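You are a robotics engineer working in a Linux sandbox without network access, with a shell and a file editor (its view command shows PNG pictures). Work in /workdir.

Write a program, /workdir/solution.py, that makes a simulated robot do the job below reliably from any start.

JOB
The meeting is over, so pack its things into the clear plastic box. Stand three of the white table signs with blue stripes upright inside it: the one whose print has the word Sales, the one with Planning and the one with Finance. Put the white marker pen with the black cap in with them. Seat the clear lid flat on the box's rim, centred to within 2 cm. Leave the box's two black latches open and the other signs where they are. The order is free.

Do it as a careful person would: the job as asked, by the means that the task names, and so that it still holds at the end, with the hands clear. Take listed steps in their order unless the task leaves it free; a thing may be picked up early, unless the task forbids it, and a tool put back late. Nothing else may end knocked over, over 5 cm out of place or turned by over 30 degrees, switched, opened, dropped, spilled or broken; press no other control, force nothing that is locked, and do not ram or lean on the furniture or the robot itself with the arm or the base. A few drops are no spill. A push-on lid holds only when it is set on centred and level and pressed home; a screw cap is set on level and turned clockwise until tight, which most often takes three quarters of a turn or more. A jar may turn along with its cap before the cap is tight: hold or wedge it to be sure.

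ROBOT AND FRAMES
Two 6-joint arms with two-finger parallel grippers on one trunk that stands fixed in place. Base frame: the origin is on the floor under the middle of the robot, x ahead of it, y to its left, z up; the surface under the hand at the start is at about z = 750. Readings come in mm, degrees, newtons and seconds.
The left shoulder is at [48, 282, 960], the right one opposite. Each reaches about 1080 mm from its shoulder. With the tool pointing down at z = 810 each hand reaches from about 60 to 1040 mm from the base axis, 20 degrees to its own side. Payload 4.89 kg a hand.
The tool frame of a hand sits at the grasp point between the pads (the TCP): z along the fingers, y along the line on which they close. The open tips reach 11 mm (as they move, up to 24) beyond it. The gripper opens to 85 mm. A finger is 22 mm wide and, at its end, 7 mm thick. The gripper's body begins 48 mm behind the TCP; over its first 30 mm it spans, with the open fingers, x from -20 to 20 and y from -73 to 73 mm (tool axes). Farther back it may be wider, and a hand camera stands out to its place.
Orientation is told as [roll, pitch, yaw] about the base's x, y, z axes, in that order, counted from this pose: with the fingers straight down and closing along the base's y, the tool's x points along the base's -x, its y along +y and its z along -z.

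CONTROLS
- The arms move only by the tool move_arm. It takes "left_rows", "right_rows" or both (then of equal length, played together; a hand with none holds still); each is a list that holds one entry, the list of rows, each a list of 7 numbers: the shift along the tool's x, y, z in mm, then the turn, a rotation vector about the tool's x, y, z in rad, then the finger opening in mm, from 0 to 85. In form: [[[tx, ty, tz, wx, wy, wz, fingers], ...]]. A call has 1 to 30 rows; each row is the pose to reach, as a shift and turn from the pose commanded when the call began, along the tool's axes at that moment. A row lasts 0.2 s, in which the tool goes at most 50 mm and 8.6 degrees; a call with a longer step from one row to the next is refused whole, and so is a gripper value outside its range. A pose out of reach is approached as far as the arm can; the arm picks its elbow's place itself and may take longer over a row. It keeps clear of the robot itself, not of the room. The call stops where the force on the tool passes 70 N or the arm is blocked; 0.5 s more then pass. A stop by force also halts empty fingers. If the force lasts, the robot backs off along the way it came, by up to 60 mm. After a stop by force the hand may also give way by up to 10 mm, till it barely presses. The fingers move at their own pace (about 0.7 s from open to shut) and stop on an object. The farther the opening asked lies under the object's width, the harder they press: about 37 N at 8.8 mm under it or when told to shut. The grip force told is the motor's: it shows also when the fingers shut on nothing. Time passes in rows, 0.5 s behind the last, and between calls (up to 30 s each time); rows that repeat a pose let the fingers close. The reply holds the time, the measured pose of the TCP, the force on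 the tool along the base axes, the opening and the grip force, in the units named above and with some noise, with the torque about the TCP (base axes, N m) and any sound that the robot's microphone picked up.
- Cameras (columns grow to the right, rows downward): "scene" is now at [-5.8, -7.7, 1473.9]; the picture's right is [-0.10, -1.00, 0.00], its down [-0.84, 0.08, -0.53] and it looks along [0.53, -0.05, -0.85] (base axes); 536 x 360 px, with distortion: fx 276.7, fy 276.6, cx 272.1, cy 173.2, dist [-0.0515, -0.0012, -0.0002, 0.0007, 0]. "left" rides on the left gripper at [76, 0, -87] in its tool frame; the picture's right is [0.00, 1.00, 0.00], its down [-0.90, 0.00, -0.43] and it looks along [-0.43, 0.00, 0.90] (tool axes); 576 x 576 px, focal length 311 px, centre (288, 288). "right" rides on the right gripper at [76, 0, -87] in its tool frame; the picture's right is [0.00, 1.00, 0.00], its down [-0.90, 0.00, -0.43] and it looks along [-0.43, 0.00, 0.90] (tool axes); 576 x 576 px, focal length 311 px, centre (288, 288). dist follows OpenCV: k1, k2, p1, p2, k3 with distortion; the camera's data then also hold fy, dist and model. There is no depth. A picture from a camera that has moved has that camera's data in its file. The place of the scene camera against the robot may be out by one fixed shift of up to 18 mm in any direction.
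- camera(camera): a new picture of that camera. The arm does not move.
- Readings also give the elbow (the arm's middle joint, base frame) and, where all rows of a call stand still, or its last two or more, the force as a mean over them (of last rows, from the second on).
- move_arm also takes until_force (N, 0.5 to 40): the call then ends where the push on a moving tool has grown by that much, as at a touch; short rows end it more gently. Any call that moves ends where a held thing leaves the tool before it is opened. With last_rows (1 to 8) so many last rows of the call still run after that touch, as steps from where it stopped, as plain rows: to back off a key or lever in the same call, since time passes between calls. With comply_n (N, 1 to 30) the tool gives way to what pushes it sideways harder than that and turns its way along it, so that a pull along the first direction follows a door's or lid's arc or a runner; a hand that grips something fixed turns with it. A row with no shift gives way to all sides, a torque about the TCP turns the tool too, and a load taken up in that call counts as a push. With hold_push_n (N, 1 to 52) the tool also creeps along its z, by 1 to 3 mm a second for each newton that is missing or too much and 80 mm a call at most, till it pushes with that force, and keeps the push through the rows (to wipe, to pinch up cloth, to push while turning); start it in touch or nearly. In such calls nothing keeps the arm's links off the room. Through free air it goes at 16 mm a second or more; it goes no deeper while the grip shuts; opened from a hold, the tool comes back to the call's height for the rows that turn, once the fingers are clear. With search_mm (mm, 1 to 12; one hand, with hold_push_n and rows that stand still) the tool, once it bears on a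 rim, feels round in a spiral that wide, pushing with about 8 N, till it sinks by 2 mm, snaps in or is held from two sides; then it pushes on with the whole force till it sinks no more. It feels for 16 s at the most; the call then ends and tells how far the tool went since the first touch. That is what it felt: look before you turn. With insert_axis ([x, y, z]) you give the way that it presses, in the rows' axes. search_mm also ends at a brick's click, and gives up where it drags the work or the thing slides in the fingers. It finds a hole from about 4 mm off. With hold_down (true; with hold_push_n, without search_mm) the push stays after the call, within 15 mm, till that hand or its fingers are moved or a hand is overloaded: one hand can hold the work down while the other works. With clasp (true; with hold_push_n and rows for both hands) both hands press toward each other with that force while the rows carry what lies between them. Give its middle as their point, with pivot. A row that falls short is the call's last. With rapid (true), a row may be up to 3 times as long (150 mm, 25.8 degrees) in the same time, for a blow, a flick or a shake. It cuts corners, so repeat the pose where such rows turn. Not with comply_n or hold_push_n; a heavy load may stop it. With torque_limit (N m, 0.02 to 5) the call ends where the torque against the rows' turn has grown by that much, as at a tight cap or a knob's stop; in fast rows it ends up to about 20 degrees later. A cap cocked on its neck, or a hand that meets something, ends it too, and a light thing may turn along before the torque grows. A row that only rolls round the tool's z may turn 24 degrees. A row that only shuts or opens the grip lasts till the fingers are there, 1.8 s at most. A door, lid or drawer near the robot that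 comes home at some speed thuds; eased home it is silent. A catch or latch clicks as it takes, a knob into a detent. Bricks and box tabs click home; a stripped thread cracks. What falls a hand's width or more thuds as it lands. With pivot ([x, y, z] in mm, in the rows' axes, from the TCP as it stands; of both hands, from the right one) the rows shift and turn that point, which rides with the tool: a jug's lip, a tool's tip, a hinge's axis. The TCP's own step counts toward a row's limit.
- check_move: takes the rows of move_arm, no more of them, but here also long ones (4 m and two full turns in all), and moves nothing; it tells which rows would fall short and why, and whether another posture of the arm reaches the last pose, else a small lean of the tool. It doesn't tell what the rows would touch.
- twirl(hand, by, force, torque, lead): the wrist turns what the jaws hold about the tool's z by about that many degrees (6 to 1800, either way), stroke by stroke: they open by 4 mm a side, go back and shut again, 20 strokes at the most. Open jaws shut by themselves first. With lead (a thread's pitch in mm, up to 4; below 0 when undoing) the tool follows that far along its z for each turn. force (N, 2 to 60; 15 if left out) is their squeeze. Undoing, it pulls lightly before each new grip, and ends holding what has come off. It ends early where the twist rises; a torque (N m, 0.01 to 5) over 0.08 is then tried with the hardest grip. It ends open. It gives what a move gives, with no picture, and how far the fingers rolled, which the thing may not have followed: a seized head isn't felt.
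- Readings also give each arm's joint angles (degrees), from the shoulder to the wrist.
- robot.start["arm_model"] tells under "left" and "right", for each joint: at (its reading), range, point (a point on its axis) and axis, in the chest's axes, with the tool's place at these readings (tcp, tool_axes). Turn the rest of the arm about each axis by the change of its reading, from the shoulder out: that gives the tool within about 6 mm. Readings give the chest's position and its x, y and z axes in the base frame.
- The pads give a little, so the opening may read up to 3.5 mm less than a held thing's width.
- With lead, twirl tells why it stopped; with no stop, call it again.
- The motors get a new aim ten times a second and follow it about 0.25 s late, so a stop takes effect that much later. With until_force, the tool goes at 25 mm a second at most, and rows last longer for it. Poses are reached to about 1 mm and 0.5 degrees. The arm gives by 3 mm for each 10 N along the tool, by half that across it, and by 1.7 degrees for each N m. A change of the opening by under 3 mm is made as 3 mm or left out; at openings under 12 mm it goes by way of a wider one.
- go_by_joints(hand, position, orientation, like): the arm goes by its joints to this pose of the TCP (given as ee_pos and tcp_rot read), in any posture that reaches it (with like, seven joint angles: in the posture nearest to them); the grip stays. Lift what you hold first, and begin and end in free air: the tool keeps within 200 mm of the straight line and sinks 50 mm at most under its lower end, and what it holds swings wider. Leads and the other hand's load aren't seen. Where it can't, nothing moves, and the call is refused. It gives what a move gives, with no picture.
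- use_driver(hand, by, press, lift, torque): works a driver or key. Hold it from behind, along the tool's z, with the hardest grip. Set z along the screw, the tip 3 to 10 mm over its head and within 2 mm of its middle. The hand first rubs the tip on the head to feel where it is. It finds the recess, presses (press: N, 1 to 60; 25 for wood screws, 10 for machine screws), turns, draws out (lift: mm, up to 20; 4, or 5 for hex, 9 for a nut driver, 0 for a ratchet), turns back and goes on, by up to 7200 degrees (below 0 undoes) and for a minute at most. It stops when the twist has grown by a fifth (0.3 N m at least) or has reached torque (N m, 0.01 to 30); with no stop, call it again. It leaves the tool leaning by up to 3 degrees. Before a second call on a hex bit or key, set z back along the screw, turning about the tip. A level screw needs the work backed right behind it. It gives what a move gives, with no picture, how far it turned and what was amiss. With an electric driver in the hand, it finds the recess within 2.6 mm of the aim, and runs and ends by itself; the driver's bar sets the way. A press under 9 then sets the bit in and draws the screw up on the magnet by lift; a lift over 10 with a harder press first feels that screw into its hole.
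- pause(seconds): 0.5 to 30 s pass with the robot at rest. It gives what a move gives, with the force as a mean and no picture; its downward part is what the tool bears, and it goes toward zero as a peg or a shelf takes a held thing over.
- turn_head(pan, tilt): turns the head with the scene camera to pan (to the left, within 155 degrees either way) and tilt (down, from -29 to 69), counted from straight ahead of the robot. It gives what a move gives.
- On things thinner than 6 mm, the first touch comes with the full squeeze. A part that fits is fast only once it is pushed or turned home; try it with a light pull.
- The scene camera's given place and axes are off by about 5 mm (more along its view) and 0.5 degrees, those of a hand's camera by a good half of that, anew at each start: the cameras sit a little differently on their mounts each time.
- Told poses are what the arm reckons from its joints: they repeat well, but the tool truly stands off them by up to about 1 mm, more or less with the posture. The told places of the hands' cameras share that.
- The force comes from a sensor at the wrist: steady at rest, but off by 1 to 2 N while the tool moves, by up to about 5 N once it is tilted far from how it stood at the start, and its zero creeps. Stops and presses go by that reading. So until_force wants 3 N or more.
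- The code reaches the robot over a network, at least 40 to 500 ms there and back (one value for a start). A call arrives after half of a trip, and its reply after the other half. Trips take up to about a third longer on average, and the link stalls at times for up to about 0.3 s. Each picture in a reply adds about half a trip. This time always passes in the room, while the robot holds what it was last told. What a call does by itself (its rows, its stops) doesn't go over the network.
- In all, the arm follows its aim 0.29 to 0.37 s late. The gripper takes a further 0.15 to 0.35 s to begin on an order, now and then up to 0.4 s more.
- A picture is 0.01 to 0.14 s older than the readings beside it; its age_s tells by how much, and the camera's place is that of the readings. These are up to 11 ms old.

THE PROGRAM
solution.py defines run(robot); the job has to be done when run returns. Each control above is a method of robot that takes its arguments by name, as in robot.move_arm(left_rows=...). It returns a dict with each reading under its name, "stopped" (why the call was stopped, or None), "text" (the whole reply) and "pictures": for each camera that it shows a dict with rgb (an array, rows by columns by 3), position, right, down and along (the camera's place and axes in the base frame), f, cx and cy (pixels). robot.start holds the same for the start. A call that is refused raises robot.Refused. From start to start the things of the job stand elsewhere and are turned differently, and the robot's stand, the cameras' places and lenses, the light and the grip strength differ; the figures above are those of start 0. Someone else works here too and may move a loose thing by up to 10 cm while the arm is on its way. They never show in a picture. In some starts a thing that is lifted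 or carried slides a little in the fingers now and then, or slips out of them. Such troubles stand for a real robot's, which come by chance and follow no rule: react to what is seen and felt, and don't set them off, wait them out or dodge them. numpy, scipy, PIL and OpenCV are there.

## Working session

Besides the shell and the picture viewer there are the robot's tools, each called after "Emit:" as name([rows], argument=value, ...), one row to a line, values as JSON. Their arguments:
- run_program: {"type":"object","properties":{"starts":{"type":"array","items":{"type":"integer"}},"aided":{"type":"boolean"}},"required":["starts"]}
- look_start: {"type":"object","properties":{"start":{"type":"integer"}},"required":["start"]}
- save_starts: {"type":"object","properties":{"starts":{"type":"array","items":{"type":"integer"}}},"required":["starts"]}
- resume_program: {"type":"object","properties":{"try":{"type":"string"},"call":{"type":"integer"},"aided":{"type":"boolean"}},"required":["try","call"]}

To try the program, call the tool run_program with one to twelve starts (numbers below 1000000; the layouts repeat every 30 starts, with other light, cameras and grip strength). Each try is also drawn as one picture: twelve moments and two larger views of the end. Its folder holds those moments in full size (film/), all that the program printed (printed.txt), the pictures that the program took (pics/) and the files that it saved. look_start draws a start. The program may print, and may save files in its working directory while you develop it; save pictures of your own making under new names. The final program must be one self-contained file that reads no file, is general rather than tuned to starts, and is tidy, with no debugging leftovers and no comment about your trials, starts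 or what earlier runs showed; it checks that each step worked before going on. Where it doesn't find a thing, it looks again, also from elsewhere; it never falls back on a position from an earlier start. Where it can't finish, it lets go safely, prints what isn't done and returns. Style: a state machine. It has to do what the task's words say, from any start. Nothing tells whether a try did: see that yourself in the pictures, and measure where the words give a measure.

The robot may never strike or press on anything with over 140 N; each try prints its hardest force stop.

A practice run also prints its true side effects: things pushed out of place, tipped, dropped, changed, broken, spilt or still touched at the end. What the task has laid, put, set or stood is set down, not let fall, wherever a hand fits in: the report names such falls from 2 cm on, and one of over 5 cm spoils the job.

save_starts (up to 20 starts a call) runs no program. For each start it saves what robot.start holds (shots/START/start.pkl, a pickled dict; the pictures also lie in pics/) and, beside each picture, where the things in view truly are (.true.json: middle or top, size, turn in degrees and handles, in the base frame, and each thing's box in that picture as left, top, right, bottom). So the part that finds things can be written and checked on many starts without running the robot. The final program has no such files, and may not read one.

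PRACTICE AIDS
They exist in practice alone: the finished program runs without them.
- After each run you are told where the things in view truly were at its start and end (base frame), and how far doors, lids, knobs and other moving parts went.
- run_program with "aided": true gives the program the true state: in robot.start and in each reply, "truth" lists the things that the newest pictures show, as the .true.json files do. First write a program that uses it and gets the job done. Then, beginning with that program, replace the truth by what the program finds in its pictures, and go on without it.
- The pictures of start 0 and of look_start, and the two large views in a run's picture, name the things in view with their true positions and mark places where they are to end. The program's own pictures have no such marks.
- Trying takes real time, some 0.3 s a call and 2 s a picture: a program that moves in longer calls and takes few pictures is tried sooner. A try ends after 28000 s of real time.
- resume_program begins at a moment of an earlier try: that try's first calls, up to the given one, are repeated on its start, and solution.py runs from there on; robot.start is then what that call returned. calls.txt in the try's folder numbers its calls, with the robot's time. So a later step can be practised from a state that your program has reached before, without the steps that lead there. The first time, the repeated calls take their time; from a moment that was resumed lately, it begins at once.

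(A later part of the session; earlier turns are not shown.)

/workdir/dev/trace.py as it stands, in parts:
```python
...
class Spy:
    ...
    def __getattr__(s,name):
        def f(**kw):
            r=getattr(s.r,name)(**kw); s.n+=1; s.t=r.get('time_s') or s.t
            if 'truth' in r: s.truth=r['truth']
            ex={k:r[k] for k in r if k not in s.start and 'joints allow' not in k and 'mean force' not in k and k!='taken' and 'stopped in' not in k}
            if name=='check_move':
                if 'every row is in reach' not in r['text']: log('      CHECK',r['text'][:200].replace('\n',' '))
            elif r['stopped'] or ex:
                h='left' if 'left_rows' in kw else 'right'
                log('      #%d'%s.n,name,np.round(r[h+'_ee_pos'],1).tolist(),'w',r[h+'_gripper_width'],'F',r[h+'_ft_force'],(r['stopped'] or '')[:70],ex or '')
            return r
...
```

Emit:
run_program(starts=[0,1,4,5,6,7], aided=true)

```text
start 0: the program ran to its end; ended at 1706 s after 772 calls; force stops 0; side effects: none; picture: runs/034_start0/film.png
truly, at the start (base frame, mm): table sign middle [823.0, -175.0, 804.0], turned 85.0 degrees; storage box top [665.0, 264.0, 754.0], turned -93.0 degrees; table sign middle [562.0, -517.0, 804.0], turned 40.0 degrees; table sign middle [386.0, 32.0, 804.0], turned 167.0 degrees; marker pen middle [558.0, 530.0, 759.0], turned -90.0 degrees; clear box lid middle [530.0, -210.0, 758.0], turned 8.0 degrees; rim of the clear storage box top [665.0, 264.0, 881.0], turned -93.0 degrees; clear storage box middle [665.0, 264.0, 822.0], turned -93.0 degrees; right latch of the clear box middle [653.0, 56.0, 860.0], turned to 158.0 degrees (shut 0.0, open 158.0); left latch of the clear box middle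 [677.0, 472.0, 860.0], turned to 158.0 degrees (shut 0.0, open 158.0)
truly, at the end (base frame, mm): table sign middle [694.0, 299.0, 808.0], turned -95.0 degrees; table sign middle [628.0, 309.0, 808.0], turned -94.0 degrees; table sign middle [564.0, 311.0, 808.0], turned -94.0 degrees; marker pen middle [627.0, 160.0, 764.0], turned -94.0 degrees; clear box lid middle [582.0, -231.0, 758.0], turned 180.0 degrees; rim of the clear storage box top [625.0, 272.0, 881.0], turned -94.0 degrees; left latch of the clear box middle [641.0, 479.0, 860.0], turned to 158.0 degrees (shut 0.0, open 158.0)
truly, parts that move: right latch of the clear box turns from 0 (shut) to 158 (open) degrees: 158 at the start, 158 to 158 on the way, 158 at the end; left latch of the clear box turns from 0 (shut) to 158 (open) degrees: 158 at the start, 158 to 158 on the way, 158 at the end; earbud case lid turns from 0 (shut) to 100 (open) degrees: -0 at the start, -0 to -0 on the way, -0 at the end; canister flap turns from 0 (shut) to 130 (open) degrees: -0 at the start, -0 to -0 on the way, -0 at the end; right cable flap turns from 0 (shut) to 100 (open) degrees: -0 at the start, -0 to -0 on the way, -0 at the end; right pedestal top drawer slides from 0 (shut) to 360 (open) mm: 0 at the start, 0 to 0 on the way, 0 at the end; drawer key turns from 0 (shut) to 90 (open) degrees: 90 at the start, 90 to 90 on the way, 90 at the end
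Setback: the pen slipped out of the fingers
Setback: the Sales slipped out of the fingers
Setback: the Finance slipped out of the fingers
Not done: the pen is not in the box; the lid is not seated on the box.

start 1: the program ran to its end; ended at 1915 s after 987 calls; force stops 1, the hardest at 70 N; side effects: sign was dropped, not set down; table sign was let fall 16 cm into its place; picture: runs/034_start1/film.png
truly, at the start (base frame, mm): table sign middle [799.0, -302.0, 804.0], turned -78.0 degrees; storage box top [607.0, 217.0, 754.0], turned 78.0 degrees; table sign middle [446.0, -672.0, 804.0], turned 142.0 degrees; table sign middle [303.0, 143.0, 804.0], turned 118.0 degrees; marker pen middle [508.0, 480.0, 759.0], turned -90.0 degrees; clear box lid middle [522.0, -382.0, 758.0], turned 8.0 degrees; rim of the clear storage box top [607.0, 217.0, 881.0], turned 78.0 degrees; clear storage box middle [607.0, 217.0, 822.0], turned 78.0 degrees; left latch of the clear box middle [565.0, 13.0, 860.0], turned to 158.0 degrees (shut 0.0, open 158.0); right latch of the clear box middle [649.0, 421.0, 860.0], turned to 158.0 degrees (shut 0.0, open 158.0); power bank middle [846.0, -441.0, 917.0], turned -133.0 degrees; earbud case lid middle [795.0, -512.0, 937.0], turned to -0.0 degrees (shut 0.0, open 100.0); black marker pen cap middle [561.0, 480.0, 760.0], turned -90.0 degrees; earbud case middle [795.0, -512.0, 916.0], turned -70.0 degrees
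truly, at the end (base frame, mm): table sign middle [561.0, 192.0, 808.0], turned -102.0 degrees; table sign middle [625.0, 180.0, 808.0], turned 77.0 degrees; table sign middle [500.0, 208.0, 808.0], turned 78.0 degrees; marker pen middle [584.0, 355.0, 764.0], turned -100.0 degrees; clear box lid middle [571.0, 227.0, 889.0], turned 77.0 degrees; rim of the clear storage box top [569.0, 228.0, 881.0], turned 77.0 degrees; right latch of the clear box middle [614.0, 431.0, 860.0], turned to 158.0 degrees (shut 0.0, open 158.0); table sign middle [650.0, 650.0, 804.0], turned -76.0 degrees
truly, parts that move: left latch of the clear box turns from 0 (shut) to 158 (open) degrees: 158 at the start, 158 to 158 on the way, 158 at the end; right latch of the clear box turns from 0 (shut) to 158 (open) degrees: 158 at the start, 158 to 158 on the way, 158 at the end; earbud case lid turns from 0 (shut) to 100 (open) degrees: -0 at the start, -0 to -0 on the way, -0 at the end; canister flap turns from 0 (shut) to 130 (open) degrees: -0 at the start, -0 to -0 on the way, -0 at the end; right cable flap turns from 0 (shut) to 100 (open) degrees: -0 at the start, -0 to -0 on the way, -0 at the end; right pedestal top drawer slides from 0 (shut) to 360 (open) mm: 0 at the start, 0 to 0 on the way, 0 at the end; power bank button slides from 0 (shut) to 1 (open) mm: -0 at the start, -0 to -0 on the way, -0 at the end
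Setback: the pen slipped out of the fingers
Setback: the Sales slipped out of the fingers
Setback: the Planning slipped out of the fingers
Setback: the Finance slipped out of the fingers
Setback: the lid slipped out of the fingers
Setback: the lid slipped out of the fingers
Setback: the lid slipped out of the fingers
Not done: the pen is not in the box; the lid is not seated on the box.

start 4: the program ran to its end; ended at 1644 s after 758 calls; force stops 0; side effects: none; picture: runs/034_start4/film.png
truly, at the start (base frame, mm): table sign middle [689.0, -299.0, 804.0], turned -97.0 degrees; storage box top [537.0, 161.0, 754.0], turned 109.0 degrees; table sign middle [482.0, -612.0, 804.0], turned -136.0 degrees; table sign middle [261.0, 202.0, 804.0], turned 77.0 degrees; marker pen middle [458.0, 430.0, 759.0], turned -90.0 degrees; clear box lid middle [402.0, -275.0, 758.0], turned 8.0 degrees; rim of the clear storage box top [537.0, 161.0, 881.0], turned 109.0 degrees; left latch of the clear box middle [604.0, -36.0, 860.0], turned to 158.0 degrees (shut 0.0, open 158.0); right latch of the clear box middle [470.0, 358.0, 860.0], turned to 158.0 degrees (shut 0.0, open 158.0); clear storage box middle [537.0, 161.0, 822.0], turned 109.0 degrees
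truly, at the end (base frame, mm): table sign middle [595.0, 145.0, 808.0], turned 107.0 degrees; storage box top [525.0, 160.0, 754.0], turned 107.0 degrees; table sign middle [533.0, 128.0, 808.0], turned 107.0 degrees; table sign middle [474.0, 108.0, 808.0], turned 107.0 degrees; marker pen middle [464.0, 282.0, 764.0], turned -68.0 degrees; clear box lid middle [526.0, 161.0, 889.0], turned -73.0 degrees; rim of the clear storage box top [525.0, 160.0, 881.0], turned 107.0 degrees; right latch of the clear box middle [465.0, 359.0, 860.0], turned to 158.0 degrees (shut 0.0, open 158.0); earbud case lid middle [746.0, -561.0, 937.0], turned to -0.0 degrees (shut 0.0, open 100.0); table sign middle [600.0, 600.0, 804.0], turned -76.0 degrees; earbud case middle [746.0, -561.0, 916.0], turned -70.0 degrees
truly, parts that move: left latch of the clear box turns from 0 (shut) to 158 (open) degrees: 158 at the start, 158 to 158 on the way, 158 at the end; right latch of the clear box turns from 0 (shut) to 158 (open) degrees: 158 at the start, 158 to 158 on the way, 158 at the end; earbud case lid turns from 0 (shut) to 100 (open) degrees: -0 at the start, -0 to -0 on the way, -0 at the end; canister flap turns from 0 (shut) to 130 (open) degrees: -0 at the start, -0 to -0 on the way, -0 at the end; right cable flap turns from 0 (shut) to 100 (open) degrees: -0 at the start, -0 to -0 on the way, -0 at the end; right pedestal top drawer slides from 0 (shut) to 360 (open) mm: 0 at the start, 0 to 0 on the way, 0 at the end
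Setback: the pen slipped out of the fingers
Setback: the Sales slipped out of the fingers
Setback: the Planning slipped out of the fingers
Setback: the fingers met something before they were round the Planning
Setback: the fingers met something before they were round the Planning
Setback: the left arm did not reach its pose
Setback: the left arm did not reach its pose
Setback: the Finance slipped out of the fingers
Setback: the Finance met something above its place
Setback: the Finance met something above its place
All is packed and the lid is seated.

start 5: the program ran to its end; ended at 1392 s after 582 calls; force stops 0; side effects: sign tipped; sign was dropped, not set down; table sign was let fall 22 cm into its place; picture: runs/034_start5/film.png
truly, at the start (base frame, mm): table sign middle [689.0, -400.0, 804.0], turned -88.0 degrees; storage box top [519.0, 171.0, 754.0], turned -89.0 degrees; table sign middle [522.0, -560.0, 804.0], turned 161.0 degrees; table sign middle [260.0, 169.0, 804.0], turned -71.0 degrees; marker pen middle [458.0, 480.0, 759.0], turned -90.0 degrees; clear box lid middle [415.0, -245.0, 758.0], turned 8.0 degrees; rim of the clear storage box top [519.0, 171.0, 881.0], turned -89.0 degrees; clear storage box middle [519.0, 171.0, 822.0], turned -89.0 degrees; right latch of the clear box middle [521.0, -37.0, 860.0], turned to 158.0 degrees (shut 0.0, open 158.0); left latch of the clear box middle [517.0, 379.0, 860.0], turned to 158.0 degrees (shut 0.0, open 158.0)
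truly, at the end (base frame, mm): table sign middle [517.0, 210.0, 808.0], turned 90.0 degrees; storage box top [519.0, 172.0, 754.0], turned -89.0 degrees; table sign middle [455.0, 209.0, 808.0], turned 91.0 degrees; table sign middle [211.0, 156.0, 756.0], turned -90.0 degrees; marker pen middle [510.0, 64.0, 764.0], turned -89.0 degrees; clear box lid middle [415.0, -245.0, 758.0], turned 8.0 degrees; rim of the clear storage box top [519.0, 172.0, 881.0], turned -89.0 degrees; left latch of the clear box middle [517.0, 380.0, 860.0], turned to 158.0 degrees (shut 0.0, open 158.0); earbud case lid middle [745.0, -512.0, 937.0], turned to -0.0 degrees (shut 0.0, open 100.0); table sign middle [600.0, 650.0, 804.0], turned -76.0 degrees; earbud case middle [745.0, -512.0, 916.0], turned -70.0 degrees
truly, parts that move: right latch of the clear box turns from 0 (shut) to 158 (open) degrees: 158 at the start, 158 to 158 on the way, 158 at the end; left latch of the clear box turns from 0 (shut) to 158 (open) degrees: 158 at the start, 158 to 158 on the way, 158 at the end; earbud case lid turns from 0 (shut) to 100 (open) degrees: -0 at the start, -0 to -0 on the way, -0 at the end; canister flap turns from 0 (shut) to 130 (open) degrees: -0 at the start, -0 to -0 on the way, -0 at the end; right cable flap turns from 0 (shut) to 100 (open) degrees: -0 at the start, -0 to -0 on the way, -0 at the end; right pedestal top drawer slides from 0 (shut) to 360 (open) mm: 0 at the start, 0 to 0 on the way, 0 at the end
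Setback: the Sales slipped out of the fingers
Setback: the Planning slipped out of the fingers
Setback: the Finance slipped out of the fingers
Setback: the fingers met something before they were round the Sales
Setback: the fingers did not close on the Finance
Setback: the fingers did not close on the Finance
Setback: the fingers did not close on the Finance
Setback: the fingers did not close on the Finance
Setback: the fingers did not close on the Finance
Setback: the fingers did not close on the Finance
Setback: the fingers did not close on the Finance
Setback: the fingers did not close on the Finance
Setback: the fingers did not close on the Finance
Not done: the Finance sign is not standing in the box; the lid is not seated on the box.

start 6: the program ran to its end; ended at 1000 s after 453 calls; force stops 0; side effects: none; picture: runs/034_start6/film.png
truly, at the start (base frame, mm): table sign middle [776.0, -338.0, 804.0], turned -108.0 degrees; storage box top [628.0, 130.0, 754.0], turned -96.0 degrees; table sign middle [330.0, -632.0, 804.0], turned 142.0 degrees; table sign middle [335.0, 204.0, 804.0], turned 170.0 degrees; marker pen middle [508.0, 430.0, 759.0], turned -90.0 degrees; clear box lid middle [480.0, -310.0, 758.0], turned 8.0 degrees; rim of the clear storage box top [628.0, 130.0, 881.0], turned -96.0 degrees; right latch of the clear box middle [606.0, -77.0, 860.0], turned to 158.0 degrees (shut 0.0, open 158.0); clear storage box middle [628.0, 130.0, 822.0], turned -96.0 degrees; power bank middle [846.0, -491.0, 917.0], turned -133.0 degrees; earbud case lid middle [795.0, -562.0, 937.0], turned to -0.0 degrees (shut 0.0, open 100.0); left latch of the clear box middle [651.0, 337.0, 860.0], turned to 158.0 degrees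 (shut 0.0, open 158.0)
truly, at the end (base frame, mm): table sign middle [683.0, 145.0, 808.0], turned -97.0 degrees; table sign middle [560.0, 172.0, 808.0], turned -97.0 degrees; table sign middle [625.0, 165.0, 808.0], turned 83.0 degrees; marker pen middle [596.0, 30.0, 764.0], turned -96.0 degrees; clear box lid middle [621.0, 132.0, 889.0], turned 84.0 degrees; rim of the clear storage box top [620.0, 131.0, 881.0], turned -96.0 degrees; left latch of the clear box middle [643.0, 337.0, 860.0], turned to 158.0 degrees (shut 0.0, open 158.0); table sign middle [650.0, 600.0, 804.0], turned -76.0 degrees; earbud case lid middle [795.0, -562.0, 937.0], turned to -0.0 degrees (shut 0.0, open 100.0)
truly, parts that move: right latch of the clear box turns from 0 (shut) to 158 (open) degrees: 158 at the start, 158 to 158 on the way, 158 at the end; earbud case lid turns from 0 (shut) to 100 (open) degrees: -0 at the start, -0 to -0 on the way, -0 at the end; left latch of the clear box turns from 0 (shut) to 158 (open) degrees: 158 at the start, 158 to 158 on the way, 158 at the end; canister flap turns from 0 (shut) to 130 (open) degrees: -0 at the start, -0 to -0 on the way, -0 at the end; right cable flap turns from 0 (shut) to 100 (open) degrees: -0 at the start, -0 to -0 on the way, -0 at the end; right pedestal top drawer slides from 0 (shut) to 360 (open) mm: 0 at the start, 0 to 0 on the way, 0 at the end; drawer key turns from 0 (shut) to 90 (open) degrees: 90 at the start, 90 to 90 on the way, 90 at the end; power bank button slides from 0 (shut) to 1 (open) mm: -0 at the start, -0 to -0 on the way, -0 at the end
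Setback: the pen slipped out of the fingers
Setback: the Sales slipped out of the fingers
Setback: the Planning slipped out of the fingers
All is packed and the lid is seated.

start 7: the program ran to its end; ended at 1036 s after 465 calls; force stops 0; side effects: none; picture: runs/034_start7/film.png
truly, at the start (base frame, mm): table sign middle [818.0, -140.0, 804.0], turned 96.0 degrees; storage box top [619.0, 121.0, 754.0], turned -89.0 degrees; table sign middle [605.0, -711.0, 804.0], turned 67.0 degrees; table sign middle [401.0, 1.0, 804.0], turned -107.0 degrees; marker pen middle [558.0, 430.0, 759.0], turned -90.0 degrees; clear box lid middle [480.0, -295.0, 758.0], turned 8.0 degrees; rim of the clear storage box top [619.0, 121.0, 881.0], turned -89.0 degrees; right latch of the clear box middle [621.0, -87.0, 860.0], turned to 158.0 degrees (shut 0.0, open 158.0); clear storage box middle [619.0, 121.0, 822.0], turned -89.0 degrees; left latch of the clear box middle [617.0, 329.0, 860.0], turned to 158.0 degrees (shut 0.0, open 158.0)
truly, at the end (base frame, mm): table sign middle [603.0, 160.0, 808.0], turned 90.0 degrees; table sign middle [669.0, 158.0, 808.0], turned -91.0 degrees; table sign middle [539.0, 157.0, 808.0], turned -90.0 degrees; marker pen middle [593.0, 3.0, 764.0], turned 90.0 degrees; clear box lid middle [604.0, 123.0, 889.0], turned 90.0 degrees; rim of the clear storage box top [602.0, 123.0, 881.0], turned -90.0 degrees; left latch of the clear box middle [603.0, 331.0, 860.0], turned to 158.0 degrees (shut 0.0, open 158.0)
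truly, parts that move: right latch of the clear box turns from 0 (shut) to 158 (open) degrees: 158 at the start, 158 to 158 on the way, 158 at the end; left latch of the clear box turns from 0 (shut) to 158 (open) degrees: 158 at the start, 158 to 158 on the way, 158 at the end; earbud case lid turns from 0 (shut) to 100 (open) degrees: -0 at the start, -0 to -0 on the way, -0 at the end; right cable flap turns from 0 (shut) to 100 (open) degrees: -0 at the start, -0 to -0 on the way, -0 at the end; right pedestal top drawer slides from 0 (shut) to 360 (open) mm: 0 at the start, 0 to 0 on the way, 0 at the end; drawer key turns from 0 (shut) to 90 (open) degrees: 90 at the start, 90 to 90 on the way, 90 at the end; canister flap turns from 0 (shut) to 130 (open) degrees: -0 at the start, -0 to -0 on the way, -0 at the end; right pedestal middle drawer slides from 0 (shut) to 360 (open) mm: 0 at the start, 0 to 0 on the way, 0 at the end
Setback: the pen slipped out of the fingers
Setback: the Sales slipped out of the fingers
Setback: the Planning slipped out of the fingers
Setback: the Finance slipped out of the fingers
Setback: the Planning slipped out of the fingers
All is packed and the lid is seated.
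```

```bash
cd /workdir && python dev/odd.py '034_start0' '034_start1' | cut -c1-175 | grep -v "^SURVEY\|sight.* ok" | head -150
```

```text
== 034_start0
#67 move_arm [593.5, 428.1, 962.7] w 30.5 F [0.3, -0.4, -0.9]  {'heard': 'thud'}
DROP pen d 1 [594.0, 428.0, 963.0]
PRINT Setback: the pen slipped out of the fingers
#70-79 t155 SEARCH pen (513 530 750 h146 l0.0) sure=0 lost=0 done=0 err [-4.2, 2.4, -0.5] yaw-1.4 truetilt 90
sight #88 pen NO str 0.01 share 1.00 moved 0.0
sight #94 pen NO str 0.07 share 1.00 moved 0.0
DROP Sales d 35 [739.0, 2.0, 1034.0]
PRINT Setback: the Sales slipped out of the fingers
#128-139 t278 SEARCH Sales (735 15 839 h34 l99.4) sure=0 lost=0 done=0 err [3.4, -10.8, -33.2] yaw-57.7 truetilt 55
sight #148 Sales NO str -0.01 share 1.00 moved 0.0 leg 0.67 [0.4  0.08 0.18]
#145-153 t323 INSPECT Sales (848 62 841 h65 l106.3) sure=1 lost=0 done=0 err [132.0, 50.5, -37.5] yaw-27.1 truetilt 55
DROP Finance d 8 [525.0, 166.0, 1027.0]
PRINT Setback: the Finance slipped out of the fingers
#171-180 t382 SEARCH Finance (420 265 774 h-114 l103.0) sure=0 lost=0 done=0 err [-2.3, 0.1, -1.7] yaw-0.2 truetilt 103
#186-189 t397 INSPECT Finance (421 266 774 h-114 l103.0) sure=1 lost=0 done=0 err [-1.7, 0.8, -1.7] yaw-0.0 truetilt 103
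#219-222 t479 INSPECT Sales (856 63 841 h-28 l106.3) sure=1 lost=0 done=0 err [64.9, 48.5, -37.5] yaw+59.8 truetilt 55
#222-222 t479 PLAN Sales ('right', [767.0, 6.0, 840.0, 56.0, 29.0, -78.0], '', 'DESK', '(685 -530 750 h150 l0.0)', 4) ->APPROACH
#227-230 t508 INSPECT Finance (421 266 774 h-114 l103.0) sure=1 lost=0 done=0 err [-1.6, 0.8, -1.7] yaw-0.0 truetilt 103
#230-230 t508 PLAN Finance ('left', [412.0, 270.0, 808.0, 13.0, -0.0, -114.0], 'foot', 'DESK', '(437 550 750 h90 l0.0)', 2) ->APPROACH
sight #253 Sales NO str -0.03 share 1.00 moved 0.0 leg 0.66 [0.42 0.21 0.28]
#250-256 t583 INSPECT Sales (806 153 841 h45 l106.3) sure=1 lost=0 done=0 err [75.4, 130.2, -37.5] yaw-47.5 truetilt 55
#256-256 t583 PLAN Sales None
sight #282 Sales NO str -0.13 share 1.00 moved 0.0 leg 0.68 [0.51 0.45 0.4 ]
sight #285 Sales NO str 0.01 share 1.00 moved 0.0 leg 0.67 [0.44 0.15 0.25]
#279-285 t653 INSPECT Sales (806 153 841 h45 l106.3) sure=1 lost=1 done=0 err [75.4, 130.2, -37.5] yaw-47.5 truetilt 55
#285-294 t672 SEARCH Sales (732 -75 866 h113 l109.2) sure=0 lost=0 done=0 err [11.9, -16.5, -14.9] yaw+20.8 truetilt 55
sight #297 Sales NO str -0.01 share 1.00 moved 0.0 leg 0.68 [0.33 0.08 0.11]
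sight #303 Sales NO str 0.00 share 1.00 moved 0.0 leg 0.74 [0.4  0.17 0.15]
#294-303 t713 INSPECT Sales (732 -75 866 h113 l109.2) sure=0 lost=1 done=0 err [11.9, -16.5, -14.9] yaw+20.8 truetilt 55
#303-314 t733 SEARCH Sales (752 21 833 h-89 l55.5) sure=0 lost=0 done=0 err [-1.6, -1.4, 0.2] yaw-0.9 truetilt 55
#314-317 t760 INSPECT Sales (751 21 833 h-88 l55.5) sure=1 lost=0 done=0 err [-2.2, -1.5, 0.2] yaw-0.4 truetilt 55
sight #369 box NO str 0.33 share 0.67 moved 0.0
sight #391 pen NO str 0.26 share 1.00 moved 0.0
sight #394 pen NO str 0.20 share 1.00 moved 0.0
#388-394 t936 INSPECT pen (647 157 754 h175 l0.0) sure=0 lost=1 done=0 err [-0.8, -0.7, -0.5] yaw-1.6 truetilt 90
#406-406 t954 PLAN lid ('left', [514.0, 276.0, 908.0, -16.0, -0.0, 87.0], '', 'DESK', '(636 -230 750 h90 l0.0)', 2) ->APPROACH
#421-431 t1022 SEARCH pen (893 53 750 h100 l0.0) sure=0 lost=0 done=0 err [237.5, -113.3, -4.5] yaw-76.6 truetilt 90
sight #439 pen NO str 0.06 share 1.00 moved 0.0
#436-442 t1043 INSPECT pen (945 114 750 h68 l0.0) sure=1 lost=0 done=0 err [284.3, -51.6, -4.5] yaw+71.1 truetilt 90
#442-442 t1043 PLAN pen None
#442-442 t1043 INSPECT pen (945 114 750 h68 l0.0) sure=1 lost=1 done=0 err [284.3, -51.6, -4.5] yaw+71.1 truetilt 90
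#442-447 t1056 SEARCH pen (945 114 750 h68 l0.0) sure=1 lost=1 done=0 err [284.3, -51.6, -4.5] yaw+71.1 truetilt 90
#447-447 t1056 SEARCH pen (945 114 750 h68 l0.0) sure=1 lost=1 done=0 err [284.3, -51.6, -4.5] yaw+71.1 truetilt 90
#447-476 t1107 SURVEY box(653 267 87 ) lid(637 -230 90 ) pen(648 156 754 h176 ) screen(886 69 90 ) Sales(722 296 754 h86 ) Finance(591 306 754 h87 ) Planning(655 304 754 h87 )
sight #494 box NO str 0.34 share 0.68 moved 0.0
sight #517 pen NO str 0.27 share 1.00 moved 0.0
sight #520 pen NO str 0.20 share 1.00 moved 0.0
#514-520 t1195 INSPECT pen (639 157 754 h175 l0.0) sure=0 lost=1 done=0 err [-0.3, 0.5, -0.5] yaw-2.2 truetilt 90
#532-532 t1214 PLAN lid ('left', [504.0, 276.0, 908.0, -16.0, -0.0, 86.0], '', 'DESK', '(636 -230 750 h90 l0.0)', 2) ->APPROACH
#547-579 t1316 SURVEY box(645 267 86 ) lid(636 -230 90 ) pen(641 155 754 h176 ) screen(886 69 90 ) Sales(714 295 754 h86 ) Finance(583 307 754 h86 ) Planning(647 304 754 h86 )
sight #585 pen NO str 0.10 share 1.00 moved 0.0
#582-591 t1339 INSPECT pen (645 156 754 h176 l0.0) sure=1 lost=0 done=1 err [4.6, -1.0, -0.5] yaw-0.9 truetilt 90
sight #630 pen NO str 0.07 share 1.00 moved 0.0
sight #633 pen NO str 0.01 share 1.00 moved 0.0
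#627-633 t1423 INSPECT pen (634 157 754 h176 l0.0) sure=0 lost=1 done=0 err [5.3, -1.1, -0.5] yaw-1.3 truetilt 90
#645-645 t1442 PLAN lid ('left', [779.0, 259.0, 908.0, -16.0, -0.0, -94.0], '', 'DESK', '(586 -230 750 h180 l0.0)', 2) ->APPROACH
sight #648 lid NO str 0.33 share 0.62 moved 0.0
#659-691 t1538 SURVEY box(635 268 86 ) lid(586 -230 180 ) pen(629 157 754 h175 ) screen(886 69 90 ) Sales(705 295 754 h86 ) Finance(573 308 754 h86 ) Planning(637 305 754 h86 
sight #697 pen NO str 0.19 share 1.00 moved 0.0
#694-700 t1552 INSPECT pen (634 156 754 h176 l0.0) sure=1 lost=0 done=1 err [4.8, -1.5, -0.5] yaw-1.2 truetilt 90
sight #715 box NO str 0.40 share 0.66 moved 0.0
sight #738 pen NO str 0.07 share 1.00 moved 0.0
sight #741 pen NO str 0.00 share 1.00 moved 0.0
#735-741 t1634 INSPECT pen (622 159 754 h175 l0.0) sure=0 lost=1 done=0 err [4.1, -1.6, -0.5] yaw-0.5 truetilt 90
#753-753 t1653 PLAN lid ('left', [768.0, 263.0, 908.0, -16.0, -0.0, -94.0], '', 'DESK', '(586 -230 750 h180 l0.0)', 2) ->APPROACH
sight #756 lid NO str 0.30 share 0.61 moved 0.0
PRINT Not done: the pen is not in the box; the lid is not seated on the box.
== 034_start1
#68 move_arm [516.4, 419.5, 962.4] w 30.4 F [-0.5, 0.0, 0.1]  {'heard': 'thud'}
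DROP pen d 27 [516.0, 420.0, 962.0]
PRINT Setback: the pen slipped out of the fingers
#71-80 t157 SEARCH pen (494 459 750 h2 l0.0) sure=0 lost=0 done=0 err [-0.2, 0.2, -0.5] yaw+0.7 truetilt 90
#123 move_arm [753.3, -36.7, 1038.0] w 16.0 F [0.0, -0.7, -0.6]  {'heard': 'thud'}
DROP Sales d 52 [753.0, -37.0, 1038.0]
PRINT Setback: the Sales slipped out of the fingers
#126-137 t276 SEARCH Sales (693 -75 750 h8 l0.0) sure=0 lost=0 done=0 err [0.9, 0.9, -0.5] yaw-0.1 truetilt 0
#160 move_arm [577.8, 59.6, 1026.3] w 16.0 F [0.4, -0.6, -0.8]  {'heard': 'thud'}
DROP Planning d -1 [578.0, 60.0, 1026.0]
PRINT Setback: the Planning slipped out of the fingers
#163-174 t355 SEARCH Planning (599 -256 787 h-80 l101.1) sure=0 lost=0 done=0 err [0.1, 0.6, -1.9] yaw-0.3 truetilt 103
#180-185 t374 INSPECT Planning (599 -255 787 h-79 l101.1) sure=1 lost=0 done=0 err [-0.1, 0.5, -1.9] yaw+0.7 truetilt 103
DROP Finance d -54 [524.0, 172.0, 1026.0]
PRINT Setback: the Finance slipped out of the fingers
#202-211 t423 SEARCH Finance (560 197 780 h105 l103.0) sure=0 lost=0 done=0 err [0.8, 1.5, -0.4] yaw-0.2 truetilt 103
#217-220 t437 INSPECT Finance (560 195 780 h105 l103.0) sure=1 lost=0 done=0 err [-0.0, -0.1, -0.4] yaw+0.1 truetilt 103
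#220-220 t437 PLAN Finance ('left', [569.0, 198.0, 814.0, 13.0, -0.0, 105.0], 'foot', 'DESK', '(438 502 750 h-150 l0.0)', 2) ->APPROACH
sight #238 Finance NO str -0.05 share 1.00 moved 0.0 leg 0.70 [0.61 0.53 0.5 ]
sight #241 Finance NO str 0.00 share 1.00 moved 0.0 leg 0.70 [0.27 0.15 0.12]
#235-241 t492 INSPECT Finance (438 502 750 h-150 l0.0) sure=0 lost=1 done=0 err [-42.8, 70.1, 39.5] yaw-2.0 truetilt 103
#241-250 t505 SEARCH Finance (453 476 774 h32 l103.0) sure=0 lost=0 done=0 err [0.3, -0.1, -1.7] yaw+0.4 truetilt 103
#250-253 t511 INSPECT Finance (454 476 774 h32 l103.0) sure=1 lost=0 done=0 err [0.5, 0.4, -1.7] yaw+0.4 truetilt 103
sight #262 Sales NO str 0.29 share 0.86 moved 0.0 leg 0.34 [0.79 0.68 0.64]
#279-282 t579 INSPECT Planning (598 -255 787 h-79 l101.1) sure=1 lost=0 done=0 err [-0.8, 1.1, -1.9] yaw+0.8 truetilt 103
#282-282 t579 PLAN Planning ('right', [590.0, -259.0, 822.0, 11.0, 4.0, -79.0], 'foot', 'DESK', '(589 -98 750 h-150 l0.0)', 2) ->APPROACH
sight #305 Planning NO str 0.32 share 0.86 moved 0.0 leg 0.33 [0.68 0.78 0.66]
#330-333 t702 INSPECT Finance (453 476 774 h33 l103.0) sure=1 lost=0 done=0 err [-0.0, 0.0, -1.7] yaw+0.6 truetilt 103
#333-333 t702 PLAN Finance ('left', [429.0, 448.0, 811.0, 13.0, -15.0, 29.0], 'foot', 'DESK', '(438 502 750 h-150 l0.0)', 4) ->APPROACH
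#344 move_arm [391.9, 512.1, 781.2] w 4.4 F [-0.4, 0.5, -1.8] stopped in row 19 (left hand): the force on the tool passed its limit  {'stops so far': '1, the hardest at 70 N'}
#345 move_arm [391.6, 513.0, 781.3] w 12.0 F [-1.0, 0.8, -1.6]  {'stops so far': '1, the hardest at 70 N'}
#346 move_arm [375.7, 528.4, 791.9] w 12.0 F [-0.7, 0.4, -1.2]  {'stops so far': '1, the hardest at 70 N'}
#347 move_arm [358.6, 543.1, 802.2] w 12.0 F [-0.3, 0.8, -1.0]  {'stops so far': '1, the hardest at 70 N'}
#348 move_arm [359.1, 544.0, 972.0] w 12.0 F [-0.7, 0.8, -1.4]  {'stops so far': '1, the hardest at 70 N'}
#350 move_arm [518.8, 446.3, 978.1] w 85.3 F [-0.4, -0.6, -0.4]  {'stops so far': '1, the hardest at 70 N'}
#353 move_arm [462.7, 603.2, 951.8] w 33.6 F [-0.1, -0.7, 0.1]  {'stops so far': '1, the hardest at 70 N'}
#355 move_arm [494.2, 535.4, 951.6] w 33.6 F [-0.4, -0.3, -0.4]  {'stops so far': '1, the hardest at 70 N'}
#356 move_arm [493.8, 534.9, 841.5] w 33.6 F [0.0, -0.5, 0.4]  {'stops so far': '1, the hardest at 70 N'}
#357 move_arm [493.7, 534.8, 841.3] w 4.0 F [0.0, -1.1, 0.4]  {'stops so far': '1, the hardest at 70 N'}
#358 move_arm [494.2, 535.6, 1026.9] w 4.0 F [-0.5, -0.5, -1.8]  {'stops so far': '1, the hardest at 70 N'}
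#360 move_arm [539.4, 196.8, 1028.2] w 4.0 F [-0.3, -0.4, -1.8]  {'stops so far': '1, the hardest at 70 N'}
#362 move_arm [538.9, 196.6, 909.5] w 4.0 F [0.2, 0.0, -1.6]  {'stops so far': '1, the hardest at 70 N'}
#364 move_arm [538.8, 196.1, 844.9] w 30.0 F [-0.2, -0.5, -0.3]  {'stops so far': '1, the hardest at 70 N'}
#365 move_arm [537.8, 194.7, 1027.1] w 30.0 F [-0.4, -0.5, -0.7]  {'stops so far': '1, the hardest at 70 N'}
#367 move_arm [542.8, 222.5, 1150.5] w 85.3 F [-0.4, -0.5, -0.4]  {'stops so far': '1, the hardest at 70 N'}
#370 move_arm [630.5, 365.6, 971.2] w 85.3 F [-0.7, -0.9, -0.5]  {'stops so far': '1, the hardest at 70 N'}
#373 move_arm [670.7, 208.1, 992.3] w 85.3 F [0.4, -0.1, -0.3]  {'stops so far': '1, the hardest at 70 N'}
#376 move_arm [710.1, 204.3, 999.7] w 85.3 F [0.6, 0.1, -0.6]  {'stops so far': '1, the hardest at 70 N'}
#379 move_arm [608.9, 222.0, 992.7] w 85.3 F [0.7, -0.4, -0.2]  {'stops so far': '1, the hardest at 70 N'}
#382 move_arm [397.8, 558.6, 1151.1] w 85.3 F [0.2, -0.3, -0.2]  {'stops so far': '1, the hardest at 70 N'}
#384 move_arm [539.4, -379.0, 1065.9] w 84.8 F [0.2, -0.2, -1.1]  {'stops so far': '1, the hardest at 70 N'}
#387 move_arm [506.7, -221.9, 888.7] w 42.0 F [0.6, 0.5, -0.2]  {'stops so far': '1, the hardest at 70 N'}
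#389 move_arm [506.8, -222.0, 888.9] w 42.0 F [0.8, 0.5, -0.1]  {'stops so far': '1, the hardest at 70 N'}
#390 move_arm [509.1, -253.4, 792.4] w 42.0 F [0.2, 1.0, -0.6]  {'stops so far': '1, the hardest at 70 N'}
#392 move_arm [509.0, -252.9, 778.9] w 29.2 F [0.5, 0.9, -0.3]  {'stops so far': '1, the hardest at 70 N'}
#393 move_arm [509.8, -253.4, 952.5] w 0.0 F [0.6, 0.8, -0.9] stopped in row 11 (right hand): the held thing left the tool; the comm {'stops so far': '1, the hardest at 70 N'}
PRINT Setback: the lid slipped out of the fingers
#395 move_arm [509.5, -253.2, 962.4] w 0.0 F [0.9, 0.7, -0.6]  {'stops so far': '1, the hardest at 70 N'}
#397 move_arm [442.6, -394.2, 1297.9] w 85.3 F [0.7, 0.4, -0.5]  {'stops so far': '1, the hardest at 70 N'}
#400 move_arm [620.9, -355.8, 1293.2] w 85.3 F [-0.1, -1.4, -0.5]  {'stops so far': '1, the hardest at 70 N'}
#403 move_arm [523.8, -763.0, 1145.1] w 85.3 F [1.1, -3.6, 2.5]  {'stops so far': '1, the hardest at 70 N'}
#395-404 t851 SEARCH lid (523 -393 750 h6 l0.0) sure=0 lost=0 done=0 err [0.4, -1.3, 0.0] yaw-0.2 truetilt 0
#406 move_arm [400.1, -559.9, 1150.2] w 85.3 F [0.6, -0.3, -0.8]  {'stops so far': '1, the hardest at 70 N'}
#408 move_arm [575.1, 222.9, 1154.2] w 85.3 F [-0.5, -0.3, -0.3]  {'stops so far': '1, the hardest at 70 N'}
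#411 move_arm [397.9, 558.9, 1151.3] w 85.3 F [0.3, -0.1, -0.2]  {'stops so far': '1, the hardest at 70 N'}
#413 move_arm [540.4, -391.6, 1064.8] w 85.3 F [0.3, 0.0, -0.5]  {'stops so far': '1, the hardest at 70 N'}
#416 move_arm [505.6, -220.1, 887.0] w 42.0 F [0.4, 1.0, -0.9]  {'stops so far': '1, the hardest at 70 N'}
#418 move_arm [505.6, -220.1, 887.0] w 42.0 F [0.4, 1.1, -0.7]  {'stops so far': '1, the hardest at 70 N'}
#419 move_arm [509.1, -251.2, 791.4] w 42.0 F [0.6, 0.8, -0.6]  {'stops so far': '1, the hardest at 70 N'}
#421 move_arm [509.2, -250.8, 779.0] w 29.2 F [0.2, 1.1, -0.4]  {'stops so far': '1, the hardest at 70 N'}
#422 move_arm [508.2, -251.1, 962.1] w 27.5 F [0.4, 0.7, -2.6]  {'stops so far': '1, the hardest at 70 N'}
#424 move_arm [402.0, 2.0, 962.1] w 27.5 F [0.9, 0.7, -2.3]  {'stops so far': '1, the hardest at 70 N'}
#425 move_arm [467.9, 244.1, 961.9] w 27.5 F [0.4, 0.2, -1.9]  {'stops so far': '1, the hardest at 70 N'}
sight #426 box NO str 0.34 share 0.66 moved 0.0
#427 move_arm [473.2, 242.9, 963.5] w 27.5 F [0.0, 0.4, -2.2]  {'stops so far': '1, the hardest at 70 N'}
#428 move_arm [471.8, 243.4, 929.9] w 27.3 F [-3.0, 0.8, 0.3]  {'stops so far': '1, the hardest at 70 N'}
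#429 move_arm [473.4, 246.9, 929.0] w 27.3 F [-1.9, -1.6, -1.9]  {'stops so far': '1, the hardest at 70 N'}
#430 move_arm [470.6, 239.5, 928.8] w 27.3 F [0.6, 4.2, -1.7]  {'stops so far': '1, the hardest at 70 N'}
#431 move_arm [471.4, 245.5, 928.8] w 27.3 F [-0.1, -3.1, -0.4]  {'stops so far': '1, the hardest at 70 N'}
#432 move_arm [467.9, 244.8, 928.4] w 27.3 F [1.7, -0.3, -2.2]  {'stops so far': '1, the hardest at 70 N'}
#433 move_arm [458.9, 247.0, 929.0] w 27.3 F [2.9, -0.3, -2.6]  {'stops so far': '1, the hardest at 70 N'}
```

```bash
cd /workdir && sed -i "s/and k!='taken'/and k!='taken' and k!='stops so far'/" dev/trace.py && python dev/odd.py '034_start1' | grep -v "stops so far" | cut -c1-165 | grep -v "^SURVEY\|sight.* ok" | tail -n +36 | head -50;  python dev/odd.py '034_start4' | cut -c1-185 | grep -v "^SURVEY\|sight.* ok"
```

```text
#463-463 t948 PLAN lid ('left', [462.0, 244.0, 908.0, -16.0, -0.0, 78.0], '', 'DESK', '(589 -278 750 h90 l0.0)', 2) ->APPROACH
sight #483 pen NO str -0.17 share 1.00 moved 0.0
sight #486 pen NO str -0.04 share 1.00 moved 0.0
#480-486 t1002 INSPECT pen (679 459 754 h155 l0.0) sure=1 lost=1 done=0 err [76.1, 115.8, -0.5] yaw-15.7 truetilt 90
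#486-495 t1014 SEARCH pen (617 336 754 h-9 l0.0) sure=0 lost=0 done=0 err [-2.7, -1.5, -0.5] yaw+0.4 truetilt 90
sight #515 box NO str 0.28 share 0.66 moved 0.0
sight #538 pen NO str 0.17 share 1.00 moved 0.0
sight #541 pen NO str 0.29 share 1.00 moved 0.0
#535-541 t1099 INSPECT pen (609 339 754 h-8 l0.0) sure=0 lost=1 done=0 err [-0.6, -0.8, -0.5] yaw+1.0 truetilt 90
#553-553 t1115 PLAN lid ('left', [731.0, 188.0, 908.0, -16.0, -0.0, -102.0], '', 'DESK', '(539 -278 750 h-180 l0.0)', 2) ->APPROACH
#567-576 t1167 SEARCH pen (609 339 754 h-8 l0.0) sure=0 lost=1 done=0 err [-1.6, -0.8, -0.5] yaw+1.0 truetilt 90
#576-586 t1184 SEARCH pen (609 339 754 h-10 l0.0) sure=0 lost=0 done=0 err [-2.3, -0.6, -0.5] yaw-0.7 truetilt 90
PRINT Setback: the lid slipped out of the fingers
#614-625 t1252 SEARCH lid (603 75 894 h111 l1.4) sure=0 lost=0 done=0 err [-0.5, -0.5, 0.2] yaw-0.1 truetilt 1
#628-631 t1264 INSPECT lid (603 75 894 h111 l1.4) sure=1 lost=0 done=0 err [-0.7, -0.3, 0.2] yaw-0.1 truetilt 1
sight #634 Sales NO str 0.25 share 1.00 moved 0.0 leg 0.57 [0.77 0.72 0.66]
sight #640 Planning NO str 0.16 share 1.00 moved 0.0 leg 0.45 [0.75 0.81 0.69]
sight #643 Planning NO str 0.27 share 1.00 moved 0.0 leg 0.57 [0.71 0.75 0.67]
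#637-643 t1282 INSPECT Planning (646 173 754 h78 l0.0) sure=0 lost=1 done=0 err [-0.5, 0.7, -0.5] yaw+0.3 truetilt 0
#646-649 t1289 INSPECT lid (603 75 894 h111 l1.4) sure=1 lost=0 done=0 err [-0.9, -0.1, 0.2] yaw-0.1 truetilt 1
#649-649 t1289 PLAN lid ('left', [471.0, 24.0, 922.0, -16.0, -1.0, 111.0], '', 'DESK', '(589 -278 750 h90 l0.0)', 2) ->APPROACH
#663-672 t1342 SEARCH Planning (646 173 754 h78 l0.0) sure=0 lost=1 done=0 err [-0.5, 0.7, -0.5] yaw+0.3 truetilt 0
#672-681 t1375 SEARCH Planning (648 171 754 h78 l0.0) sure=0 lost=0 done=0 err [0.7, -0.7, -0.5] yaw+0.0 truetilt 0
sight #707 box NO str 0.35 share 0.66 moved 0.0
sight #730 pen NO str 0.22 share 1.00 moved 0.0
#727-733 t1493 INSPECT pen (667 461 754 h154 l0.0) sure=1 lost=0 done=0 err [77.9, 114.3, -0.5] yaw-16.0 truetilt 90
#745-745 t1506 PLAN lid ('left', [725.0, 190.0, 908.0, -16.0, -0.0, -102.0], '', 'DESK', '(539 -278 750 h-180 l0.0)', 2) ->APPROACH
sight #765 pen NO str -0.12 share 1.00 moved 0.0
sight #768 pen NO str 0.01 share 1.00 moved 0.0
#762-768 t1561 INSPECT pen (667 461 754 h154 l0.0) sure=1 lost=1 done=0 err [77.9, 114.3, -0.5] yaw-17.0 truetilt 90
#768-797 t1603 SURVEY box(584 218 78 ) lid(539 -280 180 ) pen(607 341 754 h-10 ) screen(839 22 90 ) Sales(577 184 754 h79 ) Planning(642 174 754 h78 ) Finance(516 20
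sight #819 box NO str 0.34 share 0.63 moved 0.0
sight #842 pen NO str 0.18 share 1.00 moved 0.0
sight #845 pen NO str 0.04 share 1.00 moved 0.0
#839-845 t1685 INSPECT pen (599 346 754 h-10 l0.0) sure=0 lost=1 done=0 err [-0.6, -1.8, -0.5] yaw-0.4 truetilt 90
#857-857 t1698 PLAN lid ('left', [716.0, 195.0, 908.0, -16.0, -0.0, -102.0], '', 'DESK', '(539 -278 750 h-180 l0.0)', 2) ->APPROACH
sight #860 lid NO str 0.33 share 0.60 moved 0.0
PRINT Setback: the lid slipped out of the fingers
#869-881 t1748 SEARCH lid (544 -233 750 h176 l0.0) sure=0 lost=0 done=0 err [1.3, 0.1, 0.0] yaw+0.1 truetilt 0
#881-915 t1801 SURVEY box(576 223 78 ) lid(544 -233 176 ) pen(601 347 754 h-10 ) screen(839 22 90 ) Sales(570 189 754 h78 ) Planning(633 177 754 h78 ) Finance(508 20
#925-930 t1825 INSPECT pen (605 346 754 h-10 l0.0) sure=1 lost=0 done=1 err [5.5, -1.1, -0.5] yaw+0.0 truetilt 90
sight #956 box NO str 0.31 share 0.63 moved 0.0
#973-976 t1902 INSPECT pen (699 457 754 h152 l0.0) sure=1 lost=0 done=0 err [122.8, 97.5, -0.5] yaw-18.2 truetilt 90
PRINT Not done: the pen is not in the box; the lid is not seated on the box.
== 034_start4
#67 move_arm [496.3, 335.2, 966.5] w 30.4 F [0.3, 0.6, 0.0]  {'heard': 'thud'}
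DROP pen d 6 [496.0, 335.0, 966.0]
PRINT Setback: the pen slipped out of the fingers
#70-79 t154 SEARCH pen (470 405 750 h-0 l0.0) sure=0 lost=0 done=0 err [0.1, -0.3, -0.5] yaw-0.2 truetilt 90
DROP Sales d -40 [573.0, 49.0, 1027.0]
PRINT Setback: the Sales slipped out of the fingers
#126-137 t282 SEARCH Sales (589 -22 890 h96 l0.0) sure=0 lost=0 done=0 err [3.1, 0.7, -5.5] yaw-1.2 truetilt 0
#143-146 t313 INSPECT Sales (590 -22 890 h97 l0.0) sure=1 lost=0 done=0 err [4.0, 0.7, -5.5] yaw+0.2 truetilt 0
#161 move_arm [594.4, 60.9, 1136.8] w 16.0 F [0.3, -0.2, -0.2]  {'heard': 'thud'}
DROP Planning d -41 [594.0, 61.0, 1137.0]
PRINT Setback: the Planning slipped out of the fingers
#164-175 t379 SEARCH Planning (558 215 754 h78 l0.0) sure=0 lost=0 done=0 err [1.7, 1.6, -0.5] yaw+0.5 truetilt 0
#184-187 t404 INSPECT Planning (555 211 754 h77 l0.0) sure=1 lost=0 done=0 err [-1.1, -1.5, -0.5] yaw-0.6 truetilt 0
PRINT Setback: the fingers met something before they were round the Planning
#201-204 t436 INSPECT Planning (556 212 754 h77 l0.0) sure=1 lost=0 done=0 err [-0.1, -1.4, -0.5] yaw-0.7 truetilt 0
PRINT Setback: the fingers met something before they were round the Planning
#216-219 t465 INSPECT Planning (556 213 754 h77 l0.0) sure=1 lost=0 done=0 err [0.6, 0.3, -0.5] yaw-0.0 truetilt 0
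SHORT [ 599.  178. 1027.    0.    0.  109.] [ 600.  178. 1044.    0.   -0.  108.] [11.1, 13.3, 0.0, 89.5, 102.2, 90.2, 119.6] time_s: 494.6 left_ee_pos: [600.4, 177.8, 1044.4] left_tcp_
PRINT Setback: the left arm did not reach its pose
SHORT [ 600.  178. 1074.    0.   -0.  108.] [ 599.  178. 1057.    0.    0.  108.] [11.0, 12.4, 0.0, 88.7, 101.0, 89.9, 119.5] time_s: 497.9 left_ee_pos: [599.2, 178.1, 1057.2] left_tcp_
PRINT Setback: the left arm did not reach its pose
#260 move_arm [367.8, 184.3, 1135.7] w 16.0 F [-0.4, -0.5, 0.4]  {'heard': 'thud'}
DROP Finance d 35 [368.0, 184.0, 1136.0]
PRINT Setback: the Finance slipped out of the fingers
#263-272 t584 SEARCH Finance (301 153 750 h118 l0.0) sure=0 lost=0 done=0 err [-0.1, 0.8, -0.5] yaw+0.4 truetilt 0
sight #289 Sales NO str -0.26 share 1.00 moved 0.0 leg 0.69 [0.37 0.34 0.29]
sight #293 Sales NO str -0.01 share 1.00 moved 0.0 leg 0.57 [0.35 0.25 0.33]
#284-293 t624 INSPECT Sales (590 -22 890 h97 l0.0) sure=0 lost=1 done=0 err [11.0, -175.3, 89.5] yaw+40.2 truetilt 90
#293-305 t646 SEARCH Sales (670 181 830 h-20 l90.0) sure=0 lost=0 done=0 err [72.7, -22.0, -23.5] yaw-76.6 truetilt 90
sight #308 Sales NO str 0.01 share 1.00 moved 0.0 leg 0.69 [0.35 0.18 0.28]
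#305-311 t674 INSPECT Sales (786 222 830 h38 l90.0) sure=1 lost=0 done=0 err [240.6, 26.7, -23.5] yaw-18.6 truetilt 90
PRINT Setback: the Finance met something above its place
sight #345 Sales NO str 0.00 share 1.00 moved 0.0 leg 0.68 [0.29 0.16 0.16]
#342-348 t759 INSPECT Sales (649 116 830 h-146 l90.0) sure=1 lost=0 done=0 err [48.2, 49.4, 62.5] yaw+19.6 truetilt 103
#348-348 t759 PLAN Sales ('right', [631.0, 106.0, 859.0, 0.0, -35.0, 34.0], 'foot', 'DESK', '(539 -568 750 h-150 l0.0)', 2) ->APPROACH
sight #353 Sales NO str -0.03 share 0.96 moved 0.0 leg 1.08 [0.5  0.3  0.36]
PRINT Setback: the Finance met something above its place
#386-389 t867 INSPECT Sales (613 65 830 h-167 l90.0) sure=1 lost=0 done=0 err [30.1, 5.8, 62.5] yaw-1.3 truetilt 103
sight #393 Sales NO str 0.05 share 0.64 moved 0.0 leg 1.00 [0.28 0.09 0.22]
#396-396 t886 PLAN Finance ('left', [290.0, 151.0, 842.0, 0.0, -0.0, 90.0], '', 'DESK', '(290 152 750 h90 l0.0)', 2) ->APPROACH
#412-415 t942 INSPECT Sales (581 62 784 h-166 l104.7) sure=1 lost=0 done=0 err [-2.1, 1.4, 2.4] yaw-0.2 truetilt 103
#415-415 t942 PLAN Sales ('right', [578.0, 73.0, 818.0, -15.0, -1.0, 14.0], 'foot', 'DESK', '(539 -568 750 h-150 l0.0)', 2) ->APPROACH
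sight #515 Sales NO str 0.29 share 0.85 moved 0.0 leg 0.35 [0.81 0.61 0.66]
sight #556 box NO str 0.33 share 0.66 moved 0.0
sight #577 pen NO str -0.47 share 1.00 moved 0.0
sight #583 pen NO str -0.45 share 1.00 moved 0.0
#574-583 t1304 INSPECT pen (477 266 754 h-158 l0.0) sure=0 lost=1 done=0 err [5.9, -17.0, -0.5] yaw+0.2 truetilt 90
#595-595 t1318 PLAN lid ('left', [678.0, 207.0, 908.0, -16.0, -0.0, -73.0], '', 'DESK', '(539 -328 750 h90 l0.0)', 2) ->APPROACH
#610-620 t1386 SEARCH pen (472 282 754 h-160 l0.0) sure=0 lost=0 done=0 err [1.9, -0.7, -0.5] yaw-1.8 truetilt 90
sight #646 box NO str 0.29 share 0.66 moved 0.0
sight #669 pen NO str 0.24 share 1.00 moved 0.0
sight #672 pen NO str 0.24 share 1.00 moved 0.0
#666-672 t1478 INSPECT pen (463 279 754 h-159 l0.0) sure=0 lost=1 done=0 err [0.7, -0.5, -0.5] yaw-0.6 truetilt 90
#684-684 t1494 PLAN lid ('left', [670.0, 203.0, 908.0, -16.0, -0.0, -73.0], '', 'DESK', '(539 -328 750 h90 l0.0)', 2) ->APPROACH
#687-687 t1497 PLAN lid ('left', [670.0, 203.0, 908.0, 16.0, -0.0, 107.0], '', 'DESK', '(539 -328 750 h90 l0.0)', 2) ->APPROACH
#690-690 t1500 PLAN lid ('left', [398.0, 121.0, 908.0, -16.0, -0.0, 107.0], '', 'DESK', '(539 -328 750 h90 l0.0)', 2) ->APPROACH
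#704-713 t1559 SEARCH pen (457 217 754 h-88 l0.0) sure=0 lost=0 done=0 err [-14.9, -57.2, -0.5] yaw+70.4 truetilt 90
#718-723 t1576 INSPECT pen (466 280 754 h-159 l0.0) sure=1 lost=0 done=1 err [3.6, -0.1, -0.5] yaw-1.0 truetilt 90
sight #739 box NO str 0.28 share 0.65 moved 0.0
```

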